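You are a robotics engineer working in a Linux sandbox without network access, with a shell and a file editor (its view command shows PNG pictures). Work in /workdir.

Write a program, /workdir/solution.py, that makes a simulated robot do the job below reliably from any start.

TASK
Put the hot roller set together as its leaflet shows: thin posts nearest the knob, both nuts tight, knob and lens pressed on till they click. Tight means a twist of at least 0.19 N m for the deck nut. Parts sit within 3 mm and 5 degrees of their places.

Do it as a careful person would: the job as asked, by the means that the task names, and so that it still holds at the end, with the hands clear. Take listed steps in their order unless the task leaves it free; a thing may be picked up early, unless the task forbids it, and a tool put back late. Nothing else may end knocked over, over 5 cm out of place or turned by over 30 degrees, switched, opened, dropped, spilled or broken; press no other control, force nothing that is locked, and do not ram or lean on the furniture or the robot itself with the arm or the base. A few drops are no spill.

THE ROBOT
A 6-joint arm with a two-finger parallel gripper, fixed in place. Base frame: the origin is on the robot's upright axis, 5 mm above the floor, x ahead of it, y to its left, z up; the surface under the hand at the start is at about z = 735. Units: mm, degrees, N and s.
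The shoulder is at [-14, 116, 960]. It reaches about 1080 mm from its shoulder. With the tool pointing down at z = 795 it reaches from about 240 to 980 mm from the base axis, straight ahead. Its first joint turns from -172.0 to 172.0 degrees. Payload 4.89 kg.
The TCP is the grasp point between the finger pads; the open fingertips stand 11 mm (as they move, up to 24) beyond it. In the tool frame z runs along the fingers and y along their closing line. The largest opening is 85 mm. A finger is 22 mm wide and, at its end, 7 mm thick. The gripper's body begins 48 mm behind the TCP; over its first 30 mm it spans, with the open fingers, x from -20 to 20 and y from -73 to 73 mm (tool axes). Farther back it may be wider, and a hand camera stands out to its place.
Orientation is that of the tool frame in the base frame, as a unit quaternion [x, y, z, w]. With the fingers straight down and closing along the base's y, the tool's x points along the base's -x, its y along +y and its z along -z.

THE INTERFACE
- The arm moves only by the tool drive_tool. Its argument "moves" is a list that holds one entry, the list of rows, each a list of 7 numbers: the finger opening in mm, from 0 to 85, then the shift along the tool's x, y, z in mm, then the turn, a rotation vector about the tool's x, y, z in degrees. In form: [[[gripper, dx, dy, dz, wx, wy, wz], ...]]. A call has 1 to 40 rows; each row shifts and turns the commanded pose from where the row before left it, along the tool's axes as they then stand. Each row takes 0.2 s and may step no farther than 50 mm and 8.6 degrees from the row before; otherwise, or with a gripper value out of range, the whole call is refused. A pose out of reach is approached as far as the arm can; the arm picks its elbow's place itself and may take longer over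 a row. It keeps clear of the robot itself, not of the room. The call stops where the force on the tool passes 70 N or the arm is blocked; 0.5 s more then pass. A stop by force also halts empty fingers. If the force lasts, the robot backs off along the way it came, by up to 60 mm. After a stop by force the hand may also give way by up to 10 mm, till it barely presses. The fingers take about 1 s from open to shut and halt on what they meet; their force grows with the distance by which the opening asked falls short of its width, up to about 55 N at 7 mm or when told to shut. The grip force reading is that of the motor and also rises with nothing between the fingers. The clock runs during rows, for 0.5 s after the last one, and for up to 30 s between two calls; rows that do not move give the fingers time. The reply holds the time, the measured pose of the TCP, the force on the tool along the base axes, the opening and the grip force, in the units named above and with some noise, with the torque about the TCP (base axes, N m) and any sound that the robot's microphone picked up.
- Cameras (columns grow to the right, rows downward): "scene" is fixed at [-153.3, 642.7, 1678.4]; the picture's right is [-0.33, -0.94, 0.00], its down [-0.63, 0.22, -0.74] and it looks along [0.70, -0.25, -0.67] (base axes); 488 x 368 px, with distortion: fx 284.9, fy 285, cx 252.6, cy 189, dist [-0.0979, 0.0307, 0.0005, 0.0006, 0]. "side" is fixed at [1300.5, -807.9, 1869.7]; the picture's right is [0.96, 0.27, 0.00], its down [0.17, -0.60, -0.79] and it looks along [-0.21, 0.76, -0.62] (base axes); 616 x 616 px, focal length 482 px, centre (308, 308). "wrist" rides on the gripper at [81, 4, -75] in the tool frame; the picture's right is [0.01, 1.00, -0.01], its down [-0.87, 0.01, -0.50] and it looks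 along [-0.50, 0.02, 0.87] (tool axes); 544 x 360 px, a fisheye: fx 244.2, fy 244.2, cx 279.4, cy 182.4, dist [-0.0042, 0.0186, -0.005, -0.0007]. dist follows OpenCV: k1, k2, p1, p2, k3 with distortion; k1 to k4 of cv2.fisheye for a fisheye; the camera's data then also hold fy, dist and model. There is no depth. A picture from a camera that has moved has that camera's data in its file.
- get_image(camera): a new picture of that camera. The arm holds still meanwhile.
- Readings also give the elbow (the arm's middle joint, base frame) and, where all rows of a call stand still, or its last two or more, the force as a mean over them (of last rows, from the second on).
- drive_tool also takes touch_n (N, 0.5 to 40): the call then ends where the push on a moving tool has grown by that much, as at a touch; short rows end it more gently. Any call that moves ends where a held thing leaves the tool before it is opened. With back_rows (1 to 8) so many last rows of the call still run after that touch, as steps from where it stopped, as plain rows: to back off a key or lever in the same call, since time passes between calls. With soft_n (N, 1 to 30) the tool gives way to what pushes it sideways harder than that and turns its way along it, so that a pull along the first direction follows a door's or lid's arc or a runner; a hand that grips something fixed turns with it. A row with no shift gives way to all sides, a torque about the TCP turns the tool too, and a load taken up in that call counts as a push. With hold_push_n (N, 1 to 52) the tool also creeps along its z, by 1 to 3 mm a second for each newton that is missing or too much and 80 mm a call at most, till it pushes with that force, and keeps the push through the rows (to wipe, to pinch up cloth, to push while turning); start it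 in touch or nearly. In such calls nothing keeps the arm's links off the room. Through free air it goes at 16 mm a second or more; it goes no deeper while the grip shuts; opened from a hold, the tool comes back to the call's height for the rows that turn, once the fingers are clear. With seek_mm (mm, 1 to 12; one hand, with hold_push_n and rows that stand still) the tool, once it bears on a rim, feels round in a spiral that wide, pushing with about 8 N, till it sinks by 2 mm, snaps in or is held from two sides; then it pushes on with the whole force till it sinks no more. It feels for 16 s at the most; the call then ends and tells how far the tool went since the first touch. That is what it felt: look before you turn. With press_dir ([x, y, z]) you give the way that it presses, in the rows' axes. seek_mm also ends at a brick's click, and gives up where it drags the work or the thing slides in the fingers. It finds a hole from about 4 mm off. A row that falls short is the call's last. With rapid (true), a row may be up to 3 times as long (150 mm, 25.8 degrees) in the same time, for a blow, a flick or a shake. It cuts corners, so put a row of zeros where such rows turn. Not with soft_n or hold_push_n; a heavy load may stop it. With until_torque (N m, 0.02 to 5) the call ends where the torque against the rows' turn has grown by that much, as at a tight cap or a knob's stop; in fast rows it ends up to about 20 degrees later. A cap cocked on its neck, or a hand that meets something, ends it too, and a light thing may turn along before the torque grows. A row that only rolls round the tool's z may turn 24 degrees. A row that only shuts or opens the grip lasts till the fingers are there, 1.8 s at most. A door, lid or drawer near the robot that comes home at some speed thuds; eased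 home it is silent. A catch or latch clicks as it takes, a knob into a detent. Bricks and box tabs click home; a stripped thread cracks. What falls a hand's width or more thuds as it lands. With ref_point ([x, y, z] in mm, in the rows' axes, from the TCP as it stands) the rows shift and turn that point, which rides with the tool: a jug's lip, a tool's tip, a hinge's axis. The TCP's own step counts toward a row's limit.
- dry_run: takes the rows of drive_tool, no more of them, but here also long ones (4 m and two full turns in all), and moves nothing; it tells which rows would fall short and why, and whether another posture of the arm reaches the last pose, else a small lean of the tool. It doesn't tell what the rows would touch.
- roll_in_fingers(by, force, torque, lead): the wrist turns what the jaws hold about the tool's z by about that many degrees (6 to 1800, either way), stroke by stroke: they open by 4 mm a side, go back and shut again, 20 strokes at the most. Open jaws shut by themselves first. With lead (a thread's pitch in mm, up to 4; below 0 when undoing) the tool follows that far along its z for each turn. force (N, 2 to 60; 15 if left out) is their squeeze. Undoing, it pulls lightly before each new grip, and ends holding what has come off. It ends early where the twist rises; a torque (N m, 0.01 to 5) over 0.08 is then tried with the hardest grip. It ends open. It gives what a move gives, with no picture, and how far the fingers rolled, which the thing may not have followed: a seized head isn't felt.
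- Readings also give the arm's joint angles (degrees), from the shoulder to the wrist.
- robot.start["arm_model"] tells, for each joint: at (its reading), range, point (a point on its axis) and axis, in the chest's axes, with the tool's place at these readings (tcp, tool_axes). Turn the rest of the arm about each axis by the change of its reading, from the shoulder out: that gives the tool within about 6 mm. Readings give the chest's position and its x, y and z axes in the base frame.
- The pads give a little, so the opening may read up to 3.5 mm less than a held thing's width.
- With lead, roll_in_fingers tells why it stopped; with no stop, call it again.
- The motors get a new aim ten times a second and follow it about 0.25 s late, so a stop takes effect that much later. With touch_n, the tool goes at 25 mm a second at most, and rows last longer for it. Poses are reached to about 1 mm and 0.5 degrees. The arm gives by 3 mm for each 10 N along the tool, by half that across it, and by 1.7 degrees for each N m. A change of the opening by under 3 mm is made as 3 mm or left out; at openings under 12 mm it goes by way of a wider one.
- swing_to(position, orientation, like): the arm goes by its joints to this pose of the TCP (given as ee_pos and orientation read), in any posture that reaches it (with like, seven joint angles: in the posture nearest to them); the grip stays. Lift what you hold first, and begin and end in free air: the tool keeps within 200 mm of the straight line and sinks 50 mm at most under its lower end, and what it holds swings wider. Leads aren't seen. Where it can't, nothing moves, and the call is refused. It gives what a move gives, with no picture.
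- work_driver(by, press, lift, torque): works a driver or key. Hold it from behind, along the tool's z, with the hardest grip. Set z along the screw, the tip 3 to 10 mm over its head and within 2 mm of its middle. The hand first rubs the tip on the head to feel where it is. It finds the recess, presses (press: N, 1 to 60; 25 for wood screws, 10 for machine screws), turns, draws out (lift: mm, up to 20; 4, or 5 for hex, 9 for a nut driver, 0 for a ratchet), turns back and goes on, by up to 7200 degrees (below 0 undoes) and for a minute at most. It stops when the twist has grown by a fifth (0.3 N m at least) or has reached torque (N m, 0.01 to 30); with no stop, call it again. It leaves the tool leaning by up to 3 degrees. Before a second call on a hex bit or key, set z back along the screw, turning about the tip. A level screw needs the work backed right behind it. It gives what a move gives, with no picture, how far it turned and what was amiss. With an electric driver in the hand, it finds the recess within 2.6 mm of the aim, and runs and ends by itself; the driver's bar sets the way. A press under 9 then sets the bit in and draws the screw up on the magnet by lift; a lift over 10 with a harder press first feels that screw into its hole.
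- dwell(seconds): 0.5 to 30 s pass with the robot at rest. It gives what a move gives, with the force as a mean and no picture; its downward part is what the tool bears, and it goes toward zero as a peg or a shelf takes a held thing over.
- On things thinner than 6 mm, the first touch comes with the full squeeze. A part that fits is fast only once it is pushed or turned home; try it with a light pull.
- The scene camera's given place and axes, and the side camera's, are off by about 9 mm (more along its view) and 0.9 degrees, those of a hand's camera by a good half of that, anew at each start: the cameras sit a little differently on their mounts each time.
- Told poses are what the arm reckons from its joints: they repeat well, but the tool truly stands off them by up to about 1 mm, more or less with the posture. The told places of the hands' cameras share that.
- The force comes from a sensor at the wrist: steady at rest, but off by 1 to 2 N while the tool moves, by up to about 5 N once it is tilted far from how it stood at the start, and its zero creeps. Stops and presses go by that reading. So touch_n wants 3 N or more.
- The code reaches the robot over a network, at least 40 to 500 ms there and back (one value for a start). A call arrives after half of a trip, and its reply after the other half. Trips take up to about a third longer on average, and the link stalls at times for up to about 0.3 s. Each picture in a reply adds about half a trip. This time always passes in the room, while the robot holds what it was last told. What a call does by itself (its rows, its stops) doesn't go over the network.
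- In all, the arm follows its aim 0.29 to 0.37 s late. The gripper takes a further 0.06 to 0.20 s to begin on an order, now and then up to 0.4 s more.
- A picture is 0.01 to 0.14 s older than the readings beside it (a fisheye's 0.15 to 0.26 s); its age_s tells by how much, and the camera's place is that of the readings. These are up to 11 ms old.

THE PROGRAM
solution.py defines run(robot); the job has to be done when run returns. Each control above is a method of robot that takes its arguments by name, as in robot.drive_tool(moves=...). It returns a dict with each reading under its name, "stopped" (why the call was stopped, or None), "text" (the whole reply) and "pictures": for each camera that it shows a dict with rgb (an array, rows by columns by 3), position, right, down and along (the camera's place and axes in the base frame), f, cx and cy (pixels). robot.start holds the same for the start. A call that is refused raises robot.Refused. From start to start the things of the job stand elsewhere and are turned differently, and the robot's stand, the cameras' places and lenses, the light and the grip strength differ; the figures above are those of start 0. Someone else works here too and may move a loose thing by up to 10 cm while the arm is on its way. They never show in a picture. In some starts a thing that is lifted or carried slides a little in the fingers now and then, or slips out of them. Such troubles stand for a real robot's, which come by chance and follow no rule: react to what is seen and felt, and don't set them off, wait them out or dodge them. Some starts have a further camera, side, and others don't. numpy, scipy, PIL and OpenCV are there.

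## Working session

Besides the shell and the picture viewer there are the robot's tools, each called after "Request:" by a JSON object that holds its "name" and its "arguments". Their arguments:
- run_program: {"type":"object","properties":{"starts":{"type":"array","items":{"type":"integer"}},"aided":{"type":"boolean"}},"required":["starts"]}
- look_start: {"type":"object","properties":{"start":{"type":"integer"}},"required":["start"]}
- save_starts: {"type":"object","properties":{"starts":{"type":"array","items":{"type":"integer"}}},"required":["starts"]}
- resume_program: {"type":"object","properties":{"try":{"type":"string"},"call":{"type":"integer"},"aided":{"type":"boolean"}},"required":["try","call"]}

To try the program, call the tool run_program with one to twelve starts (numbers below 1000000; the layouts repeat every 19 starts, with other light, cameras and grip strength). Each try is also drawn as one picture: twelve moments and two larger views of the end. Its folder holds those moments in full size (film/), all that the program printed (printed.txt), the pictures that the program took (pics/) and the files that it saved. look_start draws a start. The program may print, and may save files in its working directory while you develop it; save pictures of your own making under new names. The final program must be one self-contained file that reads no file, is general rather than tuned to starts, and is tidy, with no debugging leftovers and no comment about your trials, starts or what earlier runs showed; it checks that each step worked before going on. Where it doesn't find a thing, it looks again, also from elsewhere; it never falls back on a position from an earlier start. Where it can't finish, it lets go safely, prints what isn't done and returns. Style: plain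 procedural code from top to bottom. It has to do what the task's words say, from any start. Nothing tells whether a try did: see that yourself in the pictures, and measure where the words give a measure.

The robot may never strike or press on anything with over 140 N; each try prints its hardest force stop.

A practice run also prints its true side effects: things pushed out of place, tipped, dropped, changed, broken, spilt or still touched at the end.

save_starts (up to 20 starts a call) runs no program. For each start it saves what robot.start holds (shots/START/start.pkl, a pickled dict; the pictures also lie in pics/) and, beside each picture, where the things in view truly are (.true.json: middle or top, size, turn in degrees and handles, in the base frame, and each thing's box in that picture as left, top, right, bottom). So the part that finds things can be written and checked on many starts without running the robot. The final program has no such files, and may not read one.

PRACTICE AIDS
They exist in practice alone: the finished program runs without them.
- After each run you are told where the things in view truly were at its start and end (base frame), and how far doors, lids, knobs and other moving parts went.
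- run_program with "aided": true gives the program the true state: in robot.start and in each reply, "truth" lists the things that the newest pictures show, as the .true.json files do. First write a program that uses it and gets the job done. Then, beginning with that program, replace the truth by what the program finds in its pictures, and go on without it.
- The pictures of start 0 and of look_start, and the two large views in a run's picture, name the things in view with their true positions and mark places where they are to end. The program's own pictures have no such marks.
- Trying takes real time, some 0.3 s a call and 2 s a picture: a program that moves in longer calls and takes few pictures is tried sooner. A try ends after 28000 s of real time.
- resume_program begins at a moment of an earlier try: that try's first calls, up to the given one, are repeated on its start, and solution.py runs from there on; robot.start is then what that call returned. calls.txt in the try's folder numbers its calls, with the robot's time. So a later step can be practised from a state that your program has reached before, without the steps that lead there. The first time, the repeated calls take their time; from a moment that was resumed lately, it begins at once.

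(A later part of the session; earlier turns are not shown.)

```bash
cd /workdir && ls -la . src dev runs && wc -l src/* && cat src/00_head.py src/05_models.py src/10_geometry.py
```

```text
.:
total 52
drwxr-xr-x  9 agent agent  4096 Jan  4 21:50 .
drwxr-xr-x 22 root  root   4096 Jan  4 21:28 ..
drwxr-xr-x  2 agent agent  4096 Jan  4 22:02 dev
drwxr-xr-x  2 agent agent  4096 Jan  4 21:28 pics
drwxr-xr-x 11 agent agent  4096 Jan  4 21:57 runs
drwxr-xr-x 22 agent agent  4096 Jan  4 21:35 shots
-rw-r--r--  1 agent agent 10956 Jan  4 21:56 solution.py
drwxr-xr-x  2 agent agent  4096 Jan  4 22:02 src
drwxr-xr-x  3 agent agent  4096 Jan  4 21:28 start0
-rw-r--r--  1 agent agent   244 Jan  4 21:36 up.py
drwxr-xr-x  2 agent agent  4096 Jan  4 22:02 v

dev:
total 96
drwxr-xr-x 2 agent agent 4096 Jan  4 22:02 .
drwxr-xr-x 9 agent agent 4096 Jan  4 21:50 ..
-rw-r--r-- 1 agent agent 1368 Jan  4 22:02 S0.pkl
-rw-r--r-- 1 agent agent 1368 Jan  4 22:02 S1.pkl
-rw-r--r-- 1 agent agent 1368 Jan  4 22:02 S10.pkl
-rw-r--r-- 1 agent agent 1368 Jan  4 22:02 S2.pkl
-rw-r--r-- 1 agent agent 1368 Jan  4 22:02 S5.pkl
-rw-r--r-- 1 agent agent 1368 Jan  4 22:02 S9.pkl
-rw-r--r-- 1 agent agent 1046 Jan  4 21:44 an3.py
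-rw-r--r-- 1 agent agent 2082 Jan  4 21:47 ba.py
-rw-r--r-- 1 agent agent 1869 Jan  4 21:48 base.py
-rw-r--r-- 1 agent agent  176 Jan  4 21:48 cal0.npy
-rw-r--r-- 1 agent agent 1509 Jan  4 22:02 env.py
-rw-r--r-- 1 agent agent 1136 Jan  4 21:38 ex1.py
-rw-r--r-- 1 agent agent 2170 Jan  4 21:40 ex2.py
-rw-r--r-- 1 agent agent 1093 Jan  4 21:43 ex3.py
-rw-r--r-- 1 agent agent 1596 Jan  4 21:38 ex_base.py
-rw-r--r-- 1 agent agent  246 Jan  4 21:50 head.py
-rw-r--r-- 1 agent agent 1112 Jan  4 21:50 m1.py
-rw-r--r-- 1 agent agent 4478 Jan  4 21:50 meas.py
-rw-r--r-- 1 agent agent 3447 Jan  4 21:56 survey_run.py
-rw-r--r-- 1 agent agent 1337 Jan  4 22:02 t1.py
-rw-r--r-- 1 agent agent 1510 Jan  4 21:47 tools.py

runs:
total 44
drwxr-xr-x 11 agent agent 4096 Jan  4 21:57 .
drwxr-xr-x  9 agent agent 4096 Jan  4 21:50 ..
drwxr-xr-x  4 agent agent 4096 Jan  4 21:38 002_start0
drwxr-xr-x  4 agent agent 4096 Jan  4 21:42 003_start0
drwxr-xr-x  4 agent agent 4096 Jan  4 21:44 004_start0
drwxr-xr-x  4 agent agent 4096 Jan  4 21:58 005_start0
drwxr-xr-x  4 agent agent 4096 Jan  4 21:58 005_start1
drwxr-xr-x  4 agent agent 4096 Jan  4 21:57 005_start10
drwxr-xr-x  4 agent agent 4096 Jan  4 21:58 005_start2
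drwxr-xr-x  4 agent agent 4096 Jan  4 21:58 005_start5
drwxr-xr-x  4 agent agent 4096 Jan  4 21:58 005_start9

src:
total 44
drwxr-xr-x 2 agent agent  4096 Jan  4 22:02 .
drwxr-xr-x 9 agent agent  4096 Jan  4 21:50 ..
-rw-r--r-- 1 agent agent   520 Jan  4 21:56 00_head.py
-rw-r--r-- 1 agent agent  3639 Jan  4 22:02 05_models.py
-rw-r--r-- 1 agent agent  2893 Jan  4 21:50 10_geometry.py
-rw-r--r-- 1 agent agent 15769 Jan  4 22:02 20_vision.py
-rw-r--r-- 1 agent agent  3509 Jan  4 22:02 25_find.py
-rw-r--r-- 1 agent agent  4082 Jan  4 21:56 30_arm.py
   15 src/00_head.py
   66 src/05_models.py
  105 src/10_geometry.py
  327 src/20_vision.py
   79 src/25_find.py
   76 src/30_arm.py
  668 total
"""Puts the hot roller set together in the order of its leaflet.

The hand camera surveys the table and is calibrated on the case. Each part is
then found anew, picked, measured in the fingers, set in by touch and checked.
Lengths are in mm, angles in degrees; poses are 4 x 4 matrices.
"""
import cv2
import numpy as np
from numpy.linalg import inv
from scipy.spatial.transform import Rotation

UP = np.array([0.0, 0.0, 1.0])
ROUGH_TABLE_Z = 740.0

S = {}  # all that is known about the robot and the table in this run


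# ------------------------------------------------------------- part models
# Shapes at nominal size; the size of the set at hand is measured on the case.
# A solid is (form, x, y, half x, half y, bottom, top, edges). Its edges say what a
# picture is matched on: t top outline, c top crease, b bottom outline, v sides.

def box(x, y, half_x, half_y, bottom, top, edges=""):
    return ("box", x, y, half_x, half_y, bottom, top, edges)


def rod(x, y, radius, bottom, top, edges=""):
    return ("rod", x, y, radius, radius, bottom, top, edges)


def hole(x, y, radius, height):
    return ("hole", x, y, radius, radius, height - 0.01, height, "tc")


PITCH = 54.0
ROW = (-PITCH, 0.0, PITCH)
STUD_X = 104.0
LAMP, SHAFT = (-85.0, -118.0), (80.0, -118.0)
FLOOR, LEDGE, DECK_TOP = 14.0, 28.0, 32.0
HEATERS = {"thin heater": 5.0, "medium heater": 7.0, "thick heater": 9.0}
ROLLERS = {"small roller": (11.0, 5.8, "yellow"), "medium roller": (14.0, 7.9, "pink"),
           "large roller": (17.0, 9.9, "blue")}

SOLIDS = {
    "case": [box(0, -22, 124.8, 117.7, 4.5, FLOOR, "b"), box(0, -117.8, 124.8, 21.8, FLOOR, 28.6, "t"),
             box(0, 94.4, 124.8, 1.5, FLOOR, 32, "t"), box(0, -94.4, 124.8, 1.5, FLOOR, 32),
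             rod(*LAMP, 3.7, 28.6, 37.8, "tv"), rod(*SHAFT, 3, LEDGE, 38)]
    + [box(x, 0, 1.5, 96, FLOOR, 32, "t") for x in (-123.3, 123.3)]
    + [rod(x, 0, r, FLOOR, top) for x in (-STUD_X, STUD_X) for r, top in ((11, LEDGE), (4, 50))]
    + [box(0, y, 75.8, 15.7, FLOOR, 17.8, "bt") for y in ROW],
    "deck": [box(0, 0, 119.2, 90.1, 0, 4, "bt")]
    + [hole(x, y, 8.25 + y / 27, 4) for x in ROW for y in ROW] + [hole(x, 0, 4.8, 4) for x in (-STUD_X, STUD_X)]
    + [box(0, y, 82, 2, 4, 22) for y in (-26, 26)] + [box(0, y, 60, 1.5, 4, 10) for y in (-81, 81)],
    "nut": [rod(0, 0, 13.5, 4, 15, "tcv"), rod(0, 0, 8, 0, 4), hole(0, 0, 4.4, 15)],
    "lens": [rod(0, 0, 7.8, 0, 12, "bv"), rod(0, 0, 4, 12, 16, "t")],
    "knob": [rod(0, 0, 12.8, 0, 17.8, "tcv")],
    "lid": [box(0, 0, 86, 86, 0, 70, "bt"), rod(0, 0, 9, 70, 80), rod(0, 0, 14.2, 80, 92, "btv")],
}
for name, post in HEATERS.items():
    SOLIDS[name] = ([box(0, 0, 71.8, 11.7, 0, 12.7, "tc")] + [rod(x, 0, post, 12.7, 62, "v") for x in ROW]
                    + [rod(x, 0, post - 2, 62, 64, "t") for x in ROW])
for name, (outer, bore, _) in ROLLERS.items():
    SOLIDS[name] = [rod(0, 0, outer, 55, 58, "tc"), hole(0, 0, bore, 58), rod(0, 0, outer - 0.6, 3, 55, "v"),
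                    rod(0, 0, outer, 0, 3, "b")]

# Colour patches of an upright part, seen from above:
# (colour, wanted or unwanted, height, form, outer half size, inner half size).
PATCHES = {
    "case": [("purple", True, 30, "box", (120, 114), (0, 0)), ("purple", False, 30, "box", (145, 140), (130, 124))],
    "deck": [("light", True, 4, "box", (115, 86), (0, 0)), ("light", False, 4, "box", (136, 107), (123, 94))],
    "nut": [("grey", True, 13, "rod", 12, 0), ("other", False, 10, "rod", 23, 18)],
    "lens": [("red", True, 8, "rod", 6, 0), ("other", False, 8, "rod", 19, 14)],
    "knob": [("light", True, 18, "rod", 11, 0), ("other", False, 11, "rod", 24, 19)],
    "lid": [("purple", True, 89, "rod", 12, 0), ("purple", False, 88, "rod", 28, 21),
            ("green", False, 70, "rod", 70, 0)],
}
for name in HEATERS:
    PATCHES[name] = [("plain", True, 13, "box", (70, 10), (0, 0)), ("plain", False, 13, "box", (84, 21), (75, 15))]
for name, (outer, bore, _) in ROLLERS.items():
    PATCHES[name] = [("light", True, 58, "rod", outer - 1, bore + 1), ("light", False, 58, "rod", bore - 1.5, 0),
                     ("light", False, 58, "rod", outer + 6, outer + 2.5)]


# ---------------------------------------------------------------- geometry

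def unit(v):
    v = np.asarray(v, float)
    return v / (np.linalg.norm(v, axis=-1, keepdims=True) + 1e-12)


def wrap(angle, period=360.0):
    return (angle + period / 2) % period - period / 2


def heading(angle):
    return np.array([np.cos(np.radians(angle)), np.sin(np.radians(angle)), 0.0])


def bearing(v):
    return np.degrees(np.arctan2(v[1], v[0]))


def turn(axis, angle):
    return Rotation.from_rotvec(unit(axis) * np.radians(angle)).as_matrix()


def pose(position=(0, 0, 0), axes=np.eye(3)):
    T = np.eye(4)
    T[:3, :3], T[:3, 3] = axes, position
    return T


def flat_pose(x, y, z, yaw=0.0):
    return pose((x, y, z), turn(UP, yaw))


def shifted(T, v):
    return pose(T[:3, 3] + v, T[:3, :3])


def apply(T, points):
    return np.asarray(points, float) @ T[:3, :3].T + T[:3, 3]


def yaw_of(T):
    return bearing(T[:3, 0])


def tilt_of(T):
    return np.degrees(np.arccos(np.clip(T[2, 2], -1, 1)))


def gap(A, B):
    """Level distance between two poses."""
    return np.linalg.norm(A[:2, 3] - B[:2, 3])


def twist(x):
    """Pose from a shift and a rotation vector."""
    return pose(x[:3], Rotation.from_rotvec(np.radians(x[3:6])).as_matrix())


def untwist(T):
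    return np.r_[T[:3, 3], np.degrees(Rotation.from_matrix(T[:3, :3]).as_rotvec())]


def hand_axes(yaw, lean=0.0):
    """Fingers down, the camera facing along yaw, the fingertips leaning ahead."""
    return turn(UP, yaw) @ turn((0, 1, 0), -lean) @ np.diag([-1.0, 1.0, -1.0])


# ----------------------------------------------------------------- cameras

def camera_pose(pic):
    return pic["told"] @ S["mount_error"] if "tool" in pic else pic["told"]


def lens(pic, c):
    """Pixels of points given in the camera's frame."""
    x, y, z = c[..., 0], c[..., 1], c[..., 2]
    d = pic["dist"]
    if pic["fisheye"]:
        r = np.hypot(x, y) + 1e-9
        t = np.arctan2(r, z)
        t2 = np.minimum(t * t, 2.5)
        k = t * (1 + t2 * (d[0] + t2 * (d[1] + t2 * (d[2] + t2 * d[3])))) / r
        u, v = x * k, y * k
    else:
        a, b = x / np.maximum(z, 1.0), y / np.maximum(z, 1.0)
        r2 = np.minimum(a * a + b * b, 2.0)
        k = 1 + r2 * (d[0] + r2 * d[1])
        u, v = a * k, b * k
    return np.stack([pic["fx"] * u + pic["cx"], pic["fy"] * v + pic["cy"]], -1)


def project(pic, points):
    return lens(pic, apply(inv(camera_pose(pic)), points))


def sample(image, uv):
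    """Values of an image at pixels uv; zero outside it."""
    flat = np.clip(uv.reshape(-1, 2), -9, 9999).astype(np.float32)
    count = len(flat)
    flat = np.concatenate([flat, np.zeros((1024 - count % 1024, 2), np.float32)])
    values = cv2.remap(image, flat.reshape(-1, 1024, 2), None, cv2.INTER_LINEAR)
    return values.reshape((-1,) + image.shape[2:])[:count].reshape(uv.shape[:-1] + image.shape[2:])
```

```bash
cd /workdir && cat src/20_vision.py
```

```text
def picture(data, on_hand):
    """A camera's reply as the vision code wants it; "free" masks out the rim and the fingers."""
    fisheye = data.get("model") == "fisheye"
    pic = dict(told=pose(data["position"], np.array([data["right"], data["down"], data["along"]]).T),
               dist=data.get("dist", np.zeros(4)), fisheye=fisheye, fx=data["f"], fy=data.get("fy", data["f"]),
               cx=data["cx"] - 0.5, cy=data["cy"] - 0.5, rgb=np.array(data["rgb"], np.uint8))
    height, width = pic["rgb"].shape[:2]
    free = np.ones((height, width), np.uint8)
    if fisheye:
        lit = (cv2.blur(pic["rgb"].max(-1), (5, 5)) > 22).astype(np.uint8)
        rows, columns = np.mgrid[:height, :width]
        radius = np.hypot(columns - pic["cx"], rows - pic["cy"])
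        free[radius > radius[lit > 0].max(initial=0) - 8] = 0
    if on_hand:
        S.setdefault("mount", inv(S["tool"]) @ pic["told"])
        pic["tool"] = pic["told"] @ inv(S["mount"])
        for block in finger_blocks(S["opening"]):
            corners = np.round(project(pic, apply(pic["tool"], block))).astype(np.int32)
            cv2.fillConvexPoly(free, cv2.convexHull(corners), 0)
        free[int(project(pic, apply(pic["tool"], (38, 0, -64)))[1]):] = 0
    margin = 5 if S.get("calibrated") else 21
    free = cv2.erode(free, np.ones((margin, margin), np.uint8), borderValue=0)
    pic["free"] = free.astype(np.float32)
    return pic


# ------------------------------------------------------------------ colour

def ramp(x, zero, one):
    return np.clip((x - zero) / (one - zero), 0, 1).astype(np.float32)


def tones(rgb):
    """Brightness, green against magenta, and red against blue."""
    r, g, b = np.moveaxis(rgb * S["balance"], -1, 0)
    return np.stack([(r + g + b) / 3, g - (r + b) / 2, 0.866 * (r - b)], -1).astype(np.float32)


def learn_colours(pics):
    """White balance from the paper and cream things in view, and the table's own colour."""
    pixels = np.vstack([cv2.blur(pic["rgb"], (3, 3))[pic["free"] > 0][::7] for pic in pics]).astype(float)
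    S["balance"] = np.ones(3)
    t = tones(pixels)
    pale = pixels[(np.abs(t[:, 1]) < 0.09 * t[:, 0]) & (np.abs(t[:, 2]) < 0.3 * t[:, 0]) & (pixels.max(1) < 250)]
    if len(pale) > 100:
        white = np.median(pale[pale.sum(1) >= np.percentile(pale.sum(1), 85)], 0) / [1.04, 1.0, 0.96]
        S["balance"] = white.mean() / white
    t = tones(pixels)
    chroma = t[:, 1:] / (t[:, :1] + 8)
    green = (chroma[:, 0] > 0.1) & (np.abs(chroma[:, 1]) < 0.35) & (t[:, 0] > 35)
    S["cloth"] = np.median(chroma[green], 0) if green.sum() > 100 else np.array([0.22, -0.09])


def colour_map(pic, colour):
    """How well each pixel fits a named colour, from 0 to 1."""
    maps = pic.setdefault("maps", {})
    if not maps:
        t = tones(pic["rgb"])
        soft = cv2.GaussianBlur(t, (0, 0), 0.8)
        chroma = soft[..., 1:] / (soft[..., :1] + 8)
        strength = np.linalg.norm(chroma, axis=-1)
        hue = np.degrees(np.arctan2(chroma[..., 0], chroma[..., 1])) + 30
        cloth = S["cloth"]
        along = chroma @ cloth / (cloth @ cloth)
        aside = np.abs(chroma @ (cloth[::-1] * [1, -1])) / (cloth @ cloth)
        green = ramp(along, 0.35, 0.65) * ramp(aside, 1.0, 0.6)
        small = cv2.resize(np.dstack([green * t[..., 0], green]), None, fx=1 / 8, fy=1 / 8,
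                           interpolation=cv2.INTER_AREA)
        spread = cv2.GaussianBlur(small, (0, 0), 5) + 0.02 * small.mean((0, 1)) + [1e-3, 1e-5]
        bright = t[..., 0] / cv2.resize(spread[..., 0] / spread[..., 1], t.shape[1::-1])
        plain = ramp(along, 0.6, 0.3) * ramp(strength, 0.42, 0.27)
        tint = lambda middle, half, least: (ramp(np.abs(wrap(hue - middle)), half + 10, half)
                                            * ramp(strength, 0.6 * least, least))
        maps.update(green=green, other=1 - green, plain=plain * ramp(chroma[..., 0], -0.2, -0.1),
                    light=plain * ramp(bright, 1.05, 1.3),
                    grey=ramp(along, 0.6, 0.3) * ramp(strength, 0.26, 0.16) * ramp(bright, 1.25, 0.95),
                    purple=tint(290, 28, 0.22), red=tint(2, 16, 0.9), pink=tint(330, 18, 0.5),
                    yellow=tint(48, 16, 0.7), blue=tint(210, 22, 0.45))
    return maps[colour]


def floor_grid(centre, reach, step):
    line = np.arange(-reach, reach + step / 2, step)
    x, y = np.meshgrid(centre[0] + line, centre[1] + line)
    return np.stack([x, y, np.full_like(x, S["table"])], -1)


def colour_at(pics, colour, points):
    """A colour's mean over the pictures at points in space; near and steep views count most."""
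    total, weight = 0.0, 0.0
    for pic in pics:
        ray = camera_pose(pic)[:3, 3] - points
        uv = project(pic, points)
        w = sample(pic["free"], uv) * (ray[..., 2] / (ray * ray).sum(-1) * 300) ** 2
        total, weight = total + w * sample(colour_map(pic, colour), uv), weight + w
    return total / (weight + 1e-9)


def patch_kernel(form, outer, inner, yaw, step):
    half = int(np.linalg.norm(outer) * S["scale"] / step) + 1
    line = (np.arange(6 * half + 3) - 3 * half - 1) * step / 3 / S["scale"]
    x, y = np.meshgrid(line, line)
    if form == "rod":
        inside = (np.hypot(x, y) <= outer) & (np.hypot(x, y) >= inner)
    else:
        c, s, _ = heading(yaw)
        u, v = np.abs(c * x + s * y), np.abs(c * y - s * x)
        inside = (u <= outer[0]) & (v <= outer[1]) & ((u >= inner[0]) | (v >= inner[1]))
    kernel = cv2.resize(inside.astype(np.float32), (2 * half + 1,) * 2, interpolation=cv2.INTER_AREA)
    return kernel / kernel.sum()


def peaks(score, radius, least, count):
    """Indices of the highest local maxima."""
    score, found = score.copy(), []
    while len(found) < count and score.max() > least:
        row, column = np.unravel_index(score.argmax(), score.shape)
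        found.append((row, column))
        cv2.circle(score, (int(column), int(row)), int(radius), 0, -1)
    return found


def propose(kind, pics, centre, reach, count, layers=None):
    """Rough poses, best first, at which the colours look like an upright part of this kind."""
    step = 5.0 if kind in ("case", "deck") else 2.0
    layers = {} if layers is None else layers
    grid = floor_grid(centre, reach, step)
    best, best_yaw = np.zeros(grid.shape[:2], np.float32), np.zeros(grid.shape[:2])
    for yaw in np.arange(0, 180, 5) if PATCHES[kind][0][3] == "box" else [0]:
        score = 1.0
        for colour, wanted, height, form, outer, inner in PATCHES[kind]:
            if (colour, height, step) not in layers:
                layer = colour_at(pics, colour, grid + UP * height * S["scale"])
                layers[colour, height, step] = layer.astype(np.float32)
            share = cv2.filter2D(layers[colour, height, step], -1, patch_kernel(form, outer, inner, yaw, step))
            score = score * (share if wanted else 1 - share)
        best_yaw[score > best] = yaw
        best = np.maximum(best, score)
    spacing = 30 if kind in HEATERS else 20 if step < 3 else 100
    return [(flat_pose(*grid[at], best_yaw[at]), best[at]) for at in peaks(best, spacing / step, 0.12, count)]


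# ---------------------------------------------------------------- outlines

def sized(T):
    return T @ np.diag([S["scale"]] * 3 + [1.0])


def rim_points(solid):
    """Points round a solid, seen from above, with their outward normals."""
    form, x, y, half_x, half_y = solid[:5]
    if form == "box":
        spread = lambda half: half * ((np.arange(half // 2) + 0.5) / max(half // 2, 1) * 2 - 1)
        return np.array([(x + u, y + k * half_y, 0, k) for k in (-1, 1) for u in spread(half_x)]
                        + [(x + k * half_x, y + v, k, 0) for k in (-1, 1) for v in spread(half_y)])
    angle = np.linspace(0, 2 * np.pi, int(12 + 1.5 * half_x), endpoint=False)
    normal = np.c_[np.cos(angle), np.sin(angle)]
    return np.c_[(x, y) + half_x * normal, normal if form == "rod" else -normal]


def hidden(kind, points, eye, grow=-0.25):
    """Which points, in a part's own frame, its solids hide from the eye."""
    ray = eye - points
    ray[np.abs(ray) < 1e-9] = 1e-9
    blocked = np.zeros(len(points), bool)
    for form, x, y, half_x, half_y, bottom, top, _ in SOLIDS[kind]:
        if form == "hole":
            continue
        offset = points - (x, y, (bottom + top) / 2)
        half = np.array([half_x, half_y, (top - bottom) / 2]) + grow
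        a, b = (-half - offset) / ray, (half - offset) / ray
        enter, leave = np.minimum(a, b).max(1), np.maximum(a, b).min(1)
        if form == "rod":
            square = (ray[:, :2] ** 2).sum(1)
            middle = -(offset[:, :2] * ray[:, :2]).sum(1) / square
            spread = np.sqrt(np.maximum(middle ** 2 - ((offset[:, :2] ** 2).sum(1) - half[0] ** 2) / square, 0))
            enter, leave = np.maximum(enter, middle - spread), np.minimum(leave, middle + spread)
        blocked |= (enter < leave) & (leave > 0) & (enter < 1)
    return blocked


def outline(kind, T, pic, screens=()):
    """A part's edge points that a picture shows, with their pixels and pixel normals."""
    camera = camera_pose(pic)[:3, 3]
    eye = apply(inv(sized(T)), camera)
    found = []
    for solid in SOLIDS[kind]:
        form, x, y, radius, _, bottom, top, edges = solid
        if not edges:
            continue
        rim = rim_points(solid)
        wall = ((eye[:2] - rim[:, :2]) * rim[:, 2:]).sum(1) > 0
        for height, face, flag in ((bottom, eye[2] < bottom, "b"), (top, eye[2] > top, "t")):
            keep = rim[(wall ^ face) & (flag in edges) | wall & face & ("c" in edges)]
            zero = np.zeros(len(keep))
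            found.append(np.c_[keep[:, :2], zero + height, -keep[:, 3], keep[:, 2], zero])
        if "v" in edges:
            towards = eye[:2] - (x, y)
            for side in (-1, 1):
                angle = bearing(towards) + side * np.degrees(np.arccos(min(1, radius / np.linalg.norm(towards))))
                found.append([(*((x, y, z) + radius * heading(angle)), 0, 0, 1) for z in np.arange(bottom + 1, top, 2)])
    found = np.vstack(found)
    points = found[:, :3]
    world = apply(sized(T), points)
    uv = project(pic, world)
    tangent = project(pic, apply(sized(T), points + 0.1 * found[:, 3:])) - uv
    seen = (sample(pic["free"], uv) > 0.99) & ~hidden(kind, points, eye)
    if kind == "case":
        seen &= (points[:, 2] < 31) | (points[:, 2] > 32) | (np.abs(points[:, :2]) > (124, 95)).any(1)
    for other, place in screens:
        local = inv(sized(place))
        seen &= ~hidden(other, apply(local, world), apply(local, camera), 1.0)
    return points[seen], uv[seen], unit(tangent[seen][:, ::-1] * [1, -1])


def edge_image(pic, kind):
    """The case is told by its colour alone, as its gloss and shadows make false edges."""
    weights = (0.12, 1.5, 0.5) if kind in ("case", "lid") else (0.7, 1.5, 0.8)
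    if weights not in pic:
        pic[weights] = cv2.GaussianBlur(tones(pic["rgb"]) * np.float32(weights), (0, 0), 0.6)
    return pic[weights]


def find_edges(image, uv, normal, span):
    """For each pixel, the offset along its normal to the clearest edge, and whether there is one."""
    offsets = np.arange(-span - 0.5, span + 0.51, 0.25)
    along = normal[:, None, ::-1] * [1, -1]
    line = uv[:, None] + normal[:, None] * np.arange(-span - 1.25, span + 1.26, 0.25)[:, None]
    profile = sum(sample(image, line + k * along) for k in (-1, 0, 1)) / 3
    slope = np.linalg.norm(profile[:, 6:] + profile[:, 5:-1] - profile[:, 1:-5] - profile[:, :-6], axis=-1)
    crest = np.zeros(slope.shape, bool)
    crest[:, 1:-1] = (slope[:, 1:-1] >= slope[:, :-2]) & (slope[:, 1:-1] > slope[:, 2:])
    best = (crest * slope / (1 + (offsets / (span + 0.5)) ** 2)).argmax(1)
    return offsets[best], (best > 0) & (slope[np.arange(len(uv)), best] > 6)


def edge_match(kind, poses, pics, screens=()):
    """For nearby poses of a part: how well the pictures' edges run along its outline, up to 1."""
    total, count = np.zeros(len(poses)), 0
    stack = np.array([sized(T) for T in poses])
    for pic in pics:
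        points, _, normal = outline(kind, poses[len(poses) // 2], pic, screens)
        thin = max(1, len(points) * len(poses) // 150000)
        points, normal = points[::thin], normal[::thin]
        uv = project(pic, np.einsum("kij,nj->kni", stack[:, :3, :3], points) + stack[:, None, :3, 3])
        image = edge_image(pic, kind)
        across, along = (np.linalg.norm(sample(image, uv + d) - sample(image, uv - d), axis=-1)
                         for d in (1.2 * normal, 1.2 * normal[:, ::-1] * [1, -1]))
        total += ((across - along) / (across + along + 6)).sum(1)
        count += len(points)
    return total / max(count, 12)


def solve(residual, sigma, start, spread):
    """Robust least squares, with each unknown tied to zero by its sigma."""
    x, free = start.copy(), np.flatnonzero(sigma)
    for _ in range(3):
        r = residual(x)
        J = np.stack([(residual(x + 0.01 * np.eye(len(x))[i]) - r) / 0.01 for i in free], 1)
        w = 0.5 / (1 + (r / spread) ** 2)
        H = J.T @ (J * w[:, None]) + np.diag(1 / sigma[free] ** 2)
        x[free] -= np.linalg.solve(H, J.T @ (w * r) + x[free] / sigma[free] ** 2)
    return x


def fit(kind, T, pics, sigma, about=None, screens=(), spans=(3, 2, 1.5, 1)):
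    """Fits a part's outline to the pictures; gives its pose and the share of edge points that agree.

    sigma tells how far the part may shift and turn in the frame "about". Seven more
    values free the size of the set (in percent) and the hand camera's mounting as well.
    """
    about = T if about is None else about
    sigma = np.r_[sigma, np.zeros(13 - len(sigma))]
    scale, mount_error = S["scale"], S["mount_error"]

    def placed(x):
        S["scale"], S["mount_error"] = scale * (1 + x[6] / 100), mount_error @ twist(x[7:])
        return about @ twist(x) @ inv(about) @ T

    def residual(x):
        M = sized(placed(x))
        return np.concatenate([((project(pic, apply(M, p)) - uv) * n).sum(1) for pic, p, uv, n in matches])

    x = np.zeros(13)
    for span in spans:
        matches, count = [], 0
        for pic in pics:
            points, uv, normal = outline(kind, placed(x), pic, screens)
            offset, good = find_edges(edge_image(pic, kind), uv, normal, span)
            matches.append((pic, points[good], (uv + normal * offset[:, None])[good], normal[good]))
            count += len(points)
        x = solve(residual, sigma, x, 0.2 + span / 3)
    agreement = (np.abs(residual(x)) < 0.8).sum() / max(count, 12)
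    return placed(x), agreement


def is_round(kind):
    return SOLIDS[kind][0][0] == "rod"


def on_table(kind):
    """The freedom of a part that stands on the table."""
    return (8, 8, 0, 0, 0, 0 if is_round(kind) else 5)


def best_views(pics, T, count):
    """The pictures that show a place largest."""
    def merit(pic):
        ring = T[:3, 3] + [15 * heading(a) + 30 * UP for a in range(0, 360, 60)]
        ray = camera_pose(pic)[:3, 3] - T[:3, 3]
        return sample(pic["free"], project(pic, ring)).mean() * ray[2] / (ray @ ray)
    return [pic for pic in sorted(pics, key=merit, reverse=True)[:count] if merit(pic) > 0] or pics[:1]


def snap(kind, T, pics, reach, step, yaws=(0,), screens=()):
    """The pose on a grid round T whose outline matches best."""
    line = np.arange(-reach, reach + step / 2, step)
    best = (-9.0, T)
    for yaw in yaws:
        turned = T @ flat_pose(0, 0, 0, yaw)
        poses = [shifted(turned, (x, y, 0)) for x in line for y in line]
        score = edge_match(kind, poses, pics, screens)
        if score.max() > best[0]:
            best = (score.max(), poses[score.argmax()])
    return best[1]
```

```bash
cd /workdir && cat src/25_find.py src/30_arm.py
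```

```text
# ----------------------------------------------------------- finding parts

def sharpen(kind, T, pics):
    """From a rough pose to the exact one; gives the part's kind, its pose and how sure that is."""
    pics = best_views(pics, T, 3)
    if kind == "lid":
        T = snap(kind, T, pics, 4, 2, np.arange(0, 90, 2))
    elif is_round(kind):
        T = snap(kind, T, pics, 3, 1)
    else:
        T = snap("medium heater" if kind in HEATERS else kind, T, pics, 6, 1.5, np.arange(-4.5, 5, 1.5))
    choices = [(kind, T)]
    if kind in HEATERS:
        choices = [(other, T) for other in HEATERS]
    elif kind == "deck":
        choices.append((kind, T @ flat_pose(0, 0, 0, 180)))
    results = []
    for other, guess in choices:
        exact, agreement = fit(other, guess, pics, on_table(other))
        results.append((other, exact, (agreement + edge_match(other, [exact], pics)[0]) / 2))
    return max(results, key=lambda result: result[2])


def body_colour(kind, T, pics):
    """Whether a roller's body has the colour of its size rather than that of another."""
    axis = apply(sized(T), [(0, 0, z) for z in range(6, 52, 5)])
    shares = {name: colour_at(pics, colour, axis).mean() for name, (_, _, colour) in ROLLERS.items()}
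    return shares[kind] >= max(shares.values()) - 0.05 and colour_at(pics, "green", axis).mean() < 0.3


def detect(kind, pics, centre, reach, count, layers=None):
    """Upright loose parts of a kind (for a heater: of any heater) as (kind, pose, sureness), best first."""
    found = []
    for T, score in propose(kind, pics, centre, reach, 4 * count + 8, layers):
        if not taken_ground(T[:3, 3]) and len(found) < count:
            which, exact, sure = sharpen(kind, T, pics)
            if kind not in ROLLERS or body_colour(kind, exact, pics):
                found.append((which, exact, sure * min(1.0, 0.5 + score)))
    return sorted((f for f in found if f[2] > 0.33), key=lambda f: -f[2])


def taken_ground(point):
    """Whether a point of the table lies under the case or the leaflet."""
    x, y, _ = apply(inv(sized(S["case"])), point)
    return abs(x) < 125 and abs(y + 22) < 118 or leaflet_distance(np.array([*point[:2], S["table"] + 1])) < -0.5


def rough_case(pics):
    """The middle of the case, to a few centimetres, or None."""
    found = propose("case", pics, S["shoulder"] + (350, 0, 0), 900, 1)
    return found[0][0] if found and found[0][1] > 0.25 else None


def orient_case(middle, pics):
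    """The pose of the empty case from its rough middle: the ledge may be on any of its four sides."""
    results = []
    scale = S["scale"]
    for quarter in range(0, 360, 90):
        T = middle @ flat_pose(0, 0, 0, quarter) @ flat_pose(0, 22 * scale, 0)
        T, agreement = fit("case", T, pics, (20, 20, 0, 0, 0, 8, 8), spans=(9, 7, 5, 3, 2, 1.5))
        results.append((agreement + edge_match("case", [T], pics)[0], T, S["scale"]))
        S["scale"] = scale
    _, T, S["scale"] = max(results, key=lambda result: result[0])
    return T


def calibrate(pics):
    """Fits the case, the size of the set, the table's height and the hand camera's mounting together."""
    sigma = (20, 20, 15, 0, 0, 5, 6, 6, 6, 8, 0.7, 0.7, 0.7)
    S["case"], _ = fit("case", S["case"], pics, sigma, spans=(12, 10, 8, 6, 4, 3))
    S["case"], agreement = fit("case", S["case"], pics, sigma, spans=(3, 2, 1.5, 1))
    S["table"] = S["case"][2, 3]
    return agreement


def leaflet_distance(points):
    return np.full(points.shape[:-1], 999.0)


# ------------------------------------------------------------ arm and hand

def read_arm_model(model):
    """Link lengths and joint limits from the robot's own description."""
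    point, axis = np.array(model["point"]), np.array(model["axis"])
    across = axis[1]
    level = lambda v: np.linalg.norm(v - (v @ across) * across)
    wrist = point[6] + ((point[5] - point[6]) @ axis[6]) * axis[6]
    S["links"] = (level(point[3] - point[1]), level(point[4] - point[3]), (wrist - point[0]) @ across,
                  level(wrist - point[4]), np.linalg.norm(model["tcp"] - wrist))
    S["shoulder"] = point[0] + S["robot"].start["chest position"]
    S["limits"] = np.delete(np.array(model["range"]), 2, 0) + [3, -3]
    S["limits"][2, 0] = 12
    S["limits"][4] = 25, 155


def solve_arm(T):
    """Joint angles for tool poses, and the places of the elbow and the wrist's joints."""
    upper, fore, side, link, reach = S["links"]
    x, z = T[..., :3, 0], T[..., :3, 2]
    wrist = T[..., :3, 3] - reach * z - S["shoulder"]
    radius = np.maximum(np.hypot(wrist[..., 0], wrist[..., 1]), side + 1)
    swing = np.arctan2(wrist[..., 1], wrist[..., 0]) - np.arcsin(side / radius)
    out = np.stack([np.cos(swing), np.sin(swing), 0 * swing], -1)
    left = np.cross(UP, out)
    ahead = unit(np.cross(z, left))
    dot = lambda a, b: (a * b).sum(-1)
    far, high = dot(wrist - link * ahead, out), (wrist - link * ahead)[..., 2]
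    elbow = np.arccos(np.clip((far ** 2 + high ** 2 - upper ** 2 - fore ** 2) / (2 * upper * fore), -1, 1))
    lift = np.arctan2(far, high) - np.arctan2(fore * np.sin(elbow), upper + fore * np.cos(elbow))
    pitch = lift + elbow + np.arctan2(ahead[..., 2], dot(ahead, out))
    roll = np.arctan2(dot(x, np.cross(ahead, z)), -dot(x, ahead))
    angles = np.degrees(np.stack([swing, lift, elbow, pitch, np.arccos(dot(z, left)), roll], -1))
    knee = upper * (np.sin(lift)[..., None] * out + np.cos(lift)[..., None] * UP)
    places = np.stack([knee, wrist - link * ahead - side * left, wrist - link * ahead, wrist], -2)
    return angles, places + S["shoulder"]


def reachable(T):
    angles, places = solve_arm(T)
    inside = ((angles >= S["limits"][:, 0]) & (angles <= S["limits"][:, 1])).all(-1)
    return inside & (np.linalg.norm((places[..., 1, :] - S["shoulder"])[..., :2], axis=-1) > 150)


def tip_depth(opening):
    """How far the fingertips stand beyond the TCP; they swing forward as they shut."""
    return np.sqrt(57.5 ** 2 - (opening / 2 - 5.7) ** 2) - 33.0


def hand_balls(opening):
    """Balls (x, y, z, radius) in the tool frame that fill the gripper and its camera."""
    half, tip = opening / 2, tip_depth(opening)
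    finger = [(x, half + 3.7, tip - h, 3.9) for x in (-7.3, 0, 7.3) for h in (3.9, 9, 15, 22, 29, 35)]
    finger += [(x, half + y, tip - h, 5.0) for x in (-3, 3)
               for y, h in ((8.5, 13), (10, 19), (13, 25), (17, 31), (21, 37))]
    finger += [(x, half + 8, tip - 45, 7.5) for x in (-12, 0, 12)]
    for t in np.linspace(0, 1, 4):
        finger += [(x, (half + 24) * (1 - t) + 59 * t, (tip - 50) * (1 - t) - 75 * t, 9.0) for x in (-6, 6)]
    finger += [(x, 0.5 * half + 14, -56, 10.0) for x in (-10, 10)] + [(0, 38, -85, 18.0)]
    body = [(0, 0, z, 43.0) for z in (-108, -135, -160, -185, -210)]
    body += [(-47, y, z, 19.0) for y in (-20, 0, 20) for z in (-92, -108)]
    eye = S["mount"][:3, 3]
    body += [(eye[0] + 7, eye[1] + y, eye[2] - 14, 20.0) for y in (-12, 12)] + [(55, 0, -108, 14.0)]
    finger = np.array(finger)
    return np.vstack([finger, finger * [1, -1, 1, 1], body])


def finger_blocks(opening):
    """Corners of blocks in the tool frame that hide the view of the hand camera."""
    half, tip = opening / 2, tip_depth(opening)
    spans = ((11.5, -0.3, 7.5, 0.5, 38), (8.5, 0, 14.5, 8, 45), (20.5, 0, 15, 37, 70), (15, 0, 34, 42, 70),
             (15, 20, 62 - half / 2, 55, 85))
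    return [np.array([(x, side * (half + y), tip - h) for x in (-wide, wide) for y in (y0, y1) for h in (h0, h1)])
            for wide, y0, y1, h0, h1 in spans for side in (-1, 1)]
```

```bash
cd /workdir && cat dev/env.py dev/t1.py dev/survey_run.py
```

```text
import sys,glob,pickle,json,types,time,os
sys.path.insert(0,'/workdir/dev')
from tools import mont,W,L,up,gam
for f in sorted(glob.glob('/workdir/src/*.py')): exec(compile(open(f).read(),f,'exec'))
np.set_printoptions(suppress=True,precision=2,linewidth=200)
NAMES={'roller case':'case','roller deck':'deck','roller lid':'lid','deck nut':'nut'}
def truth(s):
    T={}
    for c in ['scene','wrist','side']:
        for t in json.load(open(f'/workdir/shots/{s%19}/pics/000_{c}.true.json'))['things']: T[(t['name'],tuple(t['centre']))]=dict(t,kind=NAMES.get(t['name'],t['name'].replace('hot ','').replace('post ','')))
    return list(T.values())
def load_survey(s):
    d=L(f'/workdir/shots/{s}/start.pkl'); S.clear()
    S.update(robot=types.SimpleNamespace(start=d),mount_error=np.eye(4),scale=1.0,table=ROUGH_TABLE_Z); read_arm_model(d['arm_model'])
    pics=[]
    for o in L(f'/workdir/runs/005_start{s}/survey.pkl'):
        S['tool']=o['tool']; S['opening']=o['opening']; pics.append(picture(o['data'],True))
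    return pics
def draw(pic,items,z=2,screens=(),crop=None):
    im=gam(pic['rgb']).copy(); im[pic['free']==0]//=2; im=up(im,z); U=[]
    for kind,T in items:
        p,uv,n=outline(kind,T,pic,screens); U.append(uv)
        for u in (uv+.5)*z-.5: cv2.circle(im,(int(round(u[0])),int(round(u[1]))),1,(255,255,0),-1)
    if crop is not None:
        U=np.vstack(U); lo=np.maximum((U.min(0)-crop)*z,0).astype(int); hi=((U.max(0)+crop)*z).astype(int); im=im[lo[1]:hi[1],lo[0]:hi[0]]
    return im
exec(open('/workdir/dev/env.py').read())
for s in map(int,sys.argv[1:]):
    t0=time.time(); pics=load_survey(s); learn_colours(pics[:8]); TR=truth(s); tc=[t for t in TR if t['kind']=='case'][0]
    m=rough_case(pics[:8]); S['case']=orient_case(m,best_views(pics[:8],m,1)); a=calibrate(best_views(pics[:8],m,4)); a=calibrate(pics[8:]+best_views(pics[:8],m,3))
    print(s,'agree %.2f'%a,'scale*250 %.1f'%(S['scale']*250),tc['size'][0],'err',apply(sized(S['case']),(0,-22,25))-tc['centre'],round(wrap(yaw_of(S['case'])-tc['yaw']),2),'z %.1f'%S['table'],tc['foot_top_z'][0],untwist(S['mount_error']),S['balance'],S['cloth'],'t %.1f'%(time.time()-t0))
    pickle.dump({k:v for k,v in S.items() if k!='robot'},open(f'/workdir/dev/S{s}.pkl','wb'))
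    layers={}
    for kind,n in [('thin heater',3),('deck',1),('lid',1),('nut',2),('knob',1),('lens',1)]+[(k,3) for k in ROLLERS]:
        t0=time.time(); out=[]
        for k,T,q in detect(kind,pics[:8],S['case'][:3,3],620,n+2,layers):
            c=[t for t in TR if t['kind']==k and np.hypot(*(T[:2,3]-t['centre'][:2]))<15]
            out.append(f"{q:.2f} "+(f"e{T[:2,3]-c[0]['centre'][:2]}"+('' if is_round(k) else '%.1f'%wrap(yaw_of(T)-c[0]['yaw'],{'deck':360,'lid':90}.get(k,180))) if c else f"@{T[:2,3].astype(int)}"))
        print('  ',kind,' | '.join(out),'t %.1f'%(time.time()-t0))

def note(reply):
    S["tool"] = pose(reply["ee_pos"], Rotation.from_quat(reply["orientation"]).as_matrix())
    S["opening"] = reply["opening"]
    return reply

def segment(A, B):
    D = B[:3, :3] @ A[:3, :3].T
    spin = np.degrees(np.arctan2(D[1, 0] - D[0, 1], D[0, 0] + D[1, 1]))
    for spin in (spin, spin - np.copysign(360, spin)):
        rest = Rotation.from_matrix(A[:3, :3].T @ turn(UP, -spin) @ B[:3, :3]).as_rotvec()
        rows = max(np.linalg.norm(B[:3, 3] - A[:3, 3]) / 48, (abs(spin) + np.degrees(np.linalg.norm(rest))) / 8.4)
        for count in range(1, 200):
            edge = np.minimum(np.arange(count), np.arange(count)[::-1])
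            steps = np.minimum(0.25 + 0.4 * edge, 1.0)
            if steps.sum() >= rows:
                break
        path = np.array([pose(A[:3, 3] + t * (B[:3, 3] - A[:3, 3]), turn(UP, t * spin) @ A[:3, :3] @ Rotation.from_rotvec(t * rest).as_matrix()) for t in np.cumsum(steps) / steps.sum()])
        if reachable(path).all(): return list(path)

def go(B):
    path = segment(S['aim'], B)
    if path is None: print('unreachable', B[:3,3]); return False
    rows = []
    for T in path + [B]:
        rows.append([85.0] + [float(v) for v in untwist(inv(S['aim']) @ T)]); S['aim'] = T
    while rows:
        r = note(S['robot'].drive_tool(moves=[rows[:40]])); rows = rows[40:]
        if r['stopped']: print(r['stopped'])
    return True

def picture(d, on_hand):
    pic = dict(told=pose(d['position'],np.array([d['right'],d['down'],d['along']]).T),dist=d.get('dist',np.zeros(4)),fisheye=d.get('model')=='fisheye',fx=d['f'],fy=d.get('fy',d['f']),cx=d['cx']-.5,cy=d['cy']-.5,rgb=d['rgb'])
    if on_hand: pic['tool']=S['tool']
    return pic

def rough_case(pics):
    X,Y=np.meshgrid(np.arange(-100,1200,8.),np.arange(-1000,1100,8.)); P=np.stack([X,Y,0*X+765],-1)
    tot=0; n=0
    for pic in pics:
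        f=cv2.GaussianBlur(pic['rgb'].astype(np.float32),(0,0),0.8)
        m=np.clip(((np.minimum(f[...,0],f[...,2])-f[...,1])/(f.sum(-1)+30)-0.04)/0.04,0,1)
        uv=project(pic,P); tot=tot+sample(m,uv); n=n+sample(np.ones_like(m),uv)
    sc=cv2.blur(tot/np.maximum(n,1),(27,27)); i=np.unravel_index(sc.argmax(),sc.shape)
    return P[i],sc[i]

def run(robot):
    S.update(robot=robot,mount_error=np.eye(4)); note(robot.start); S['aim']=S['tool']
    read_arm_model(robot.start['arm_model'])
    S['mount']=inv(S['tool'])@picture(robot.start['pictures']['wrist'],True)['told']
    c,sc=rough_case([picture(robot.start['pictures']['scene'],False)])
    out=[]
    def shot(tag):
        r=robot.get_image(camera='wrist'); out.append(dict(tag=tag,data=dict(r['pictures']['wrist']),tool=S['tool'],opening=S['opening'],aim=S['aim']))
    go(shifted(S['aim'],UP*max(0,1075-S['aim'][2,3])))
    b=bearing(c-S['shoulder']); sg=1 if wrap(bearing(S['aim'][:3,3]-S['shoulder'])-b)>0 else -1
    for r,a in [(480,42),(480,14),(480,-14),(480,-42),(770,-33),(770,-11),(770,11),(770,33)]:
        p=S['shoulder']+r*heading(b+sg*a); p[2]=1075
        go(pose(p,hand_axes(b+sg*a))); shot('survey')
    c,sc=rough_case([dict(picture(o['data'],False)) for o in out]); b=bearing(c-S['shoulder'])
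    go(pose(c-heading(b)*60+UP*230,hand_axes(b)))
    for yaw,lean in [(b,28),(b+70,-15),(b+140,10),(b-20,-22),(b-95,15)]:
        R=hand_axes(yaw,lean); eye=c-heading(b)*20-215*(R@unit([-.3,0,.95]))
        go(pose(eye-R@S['mount'][:3,3],R)); shot('cal')
    pickle.dump(out,open('survey.pkl','wb'))
```

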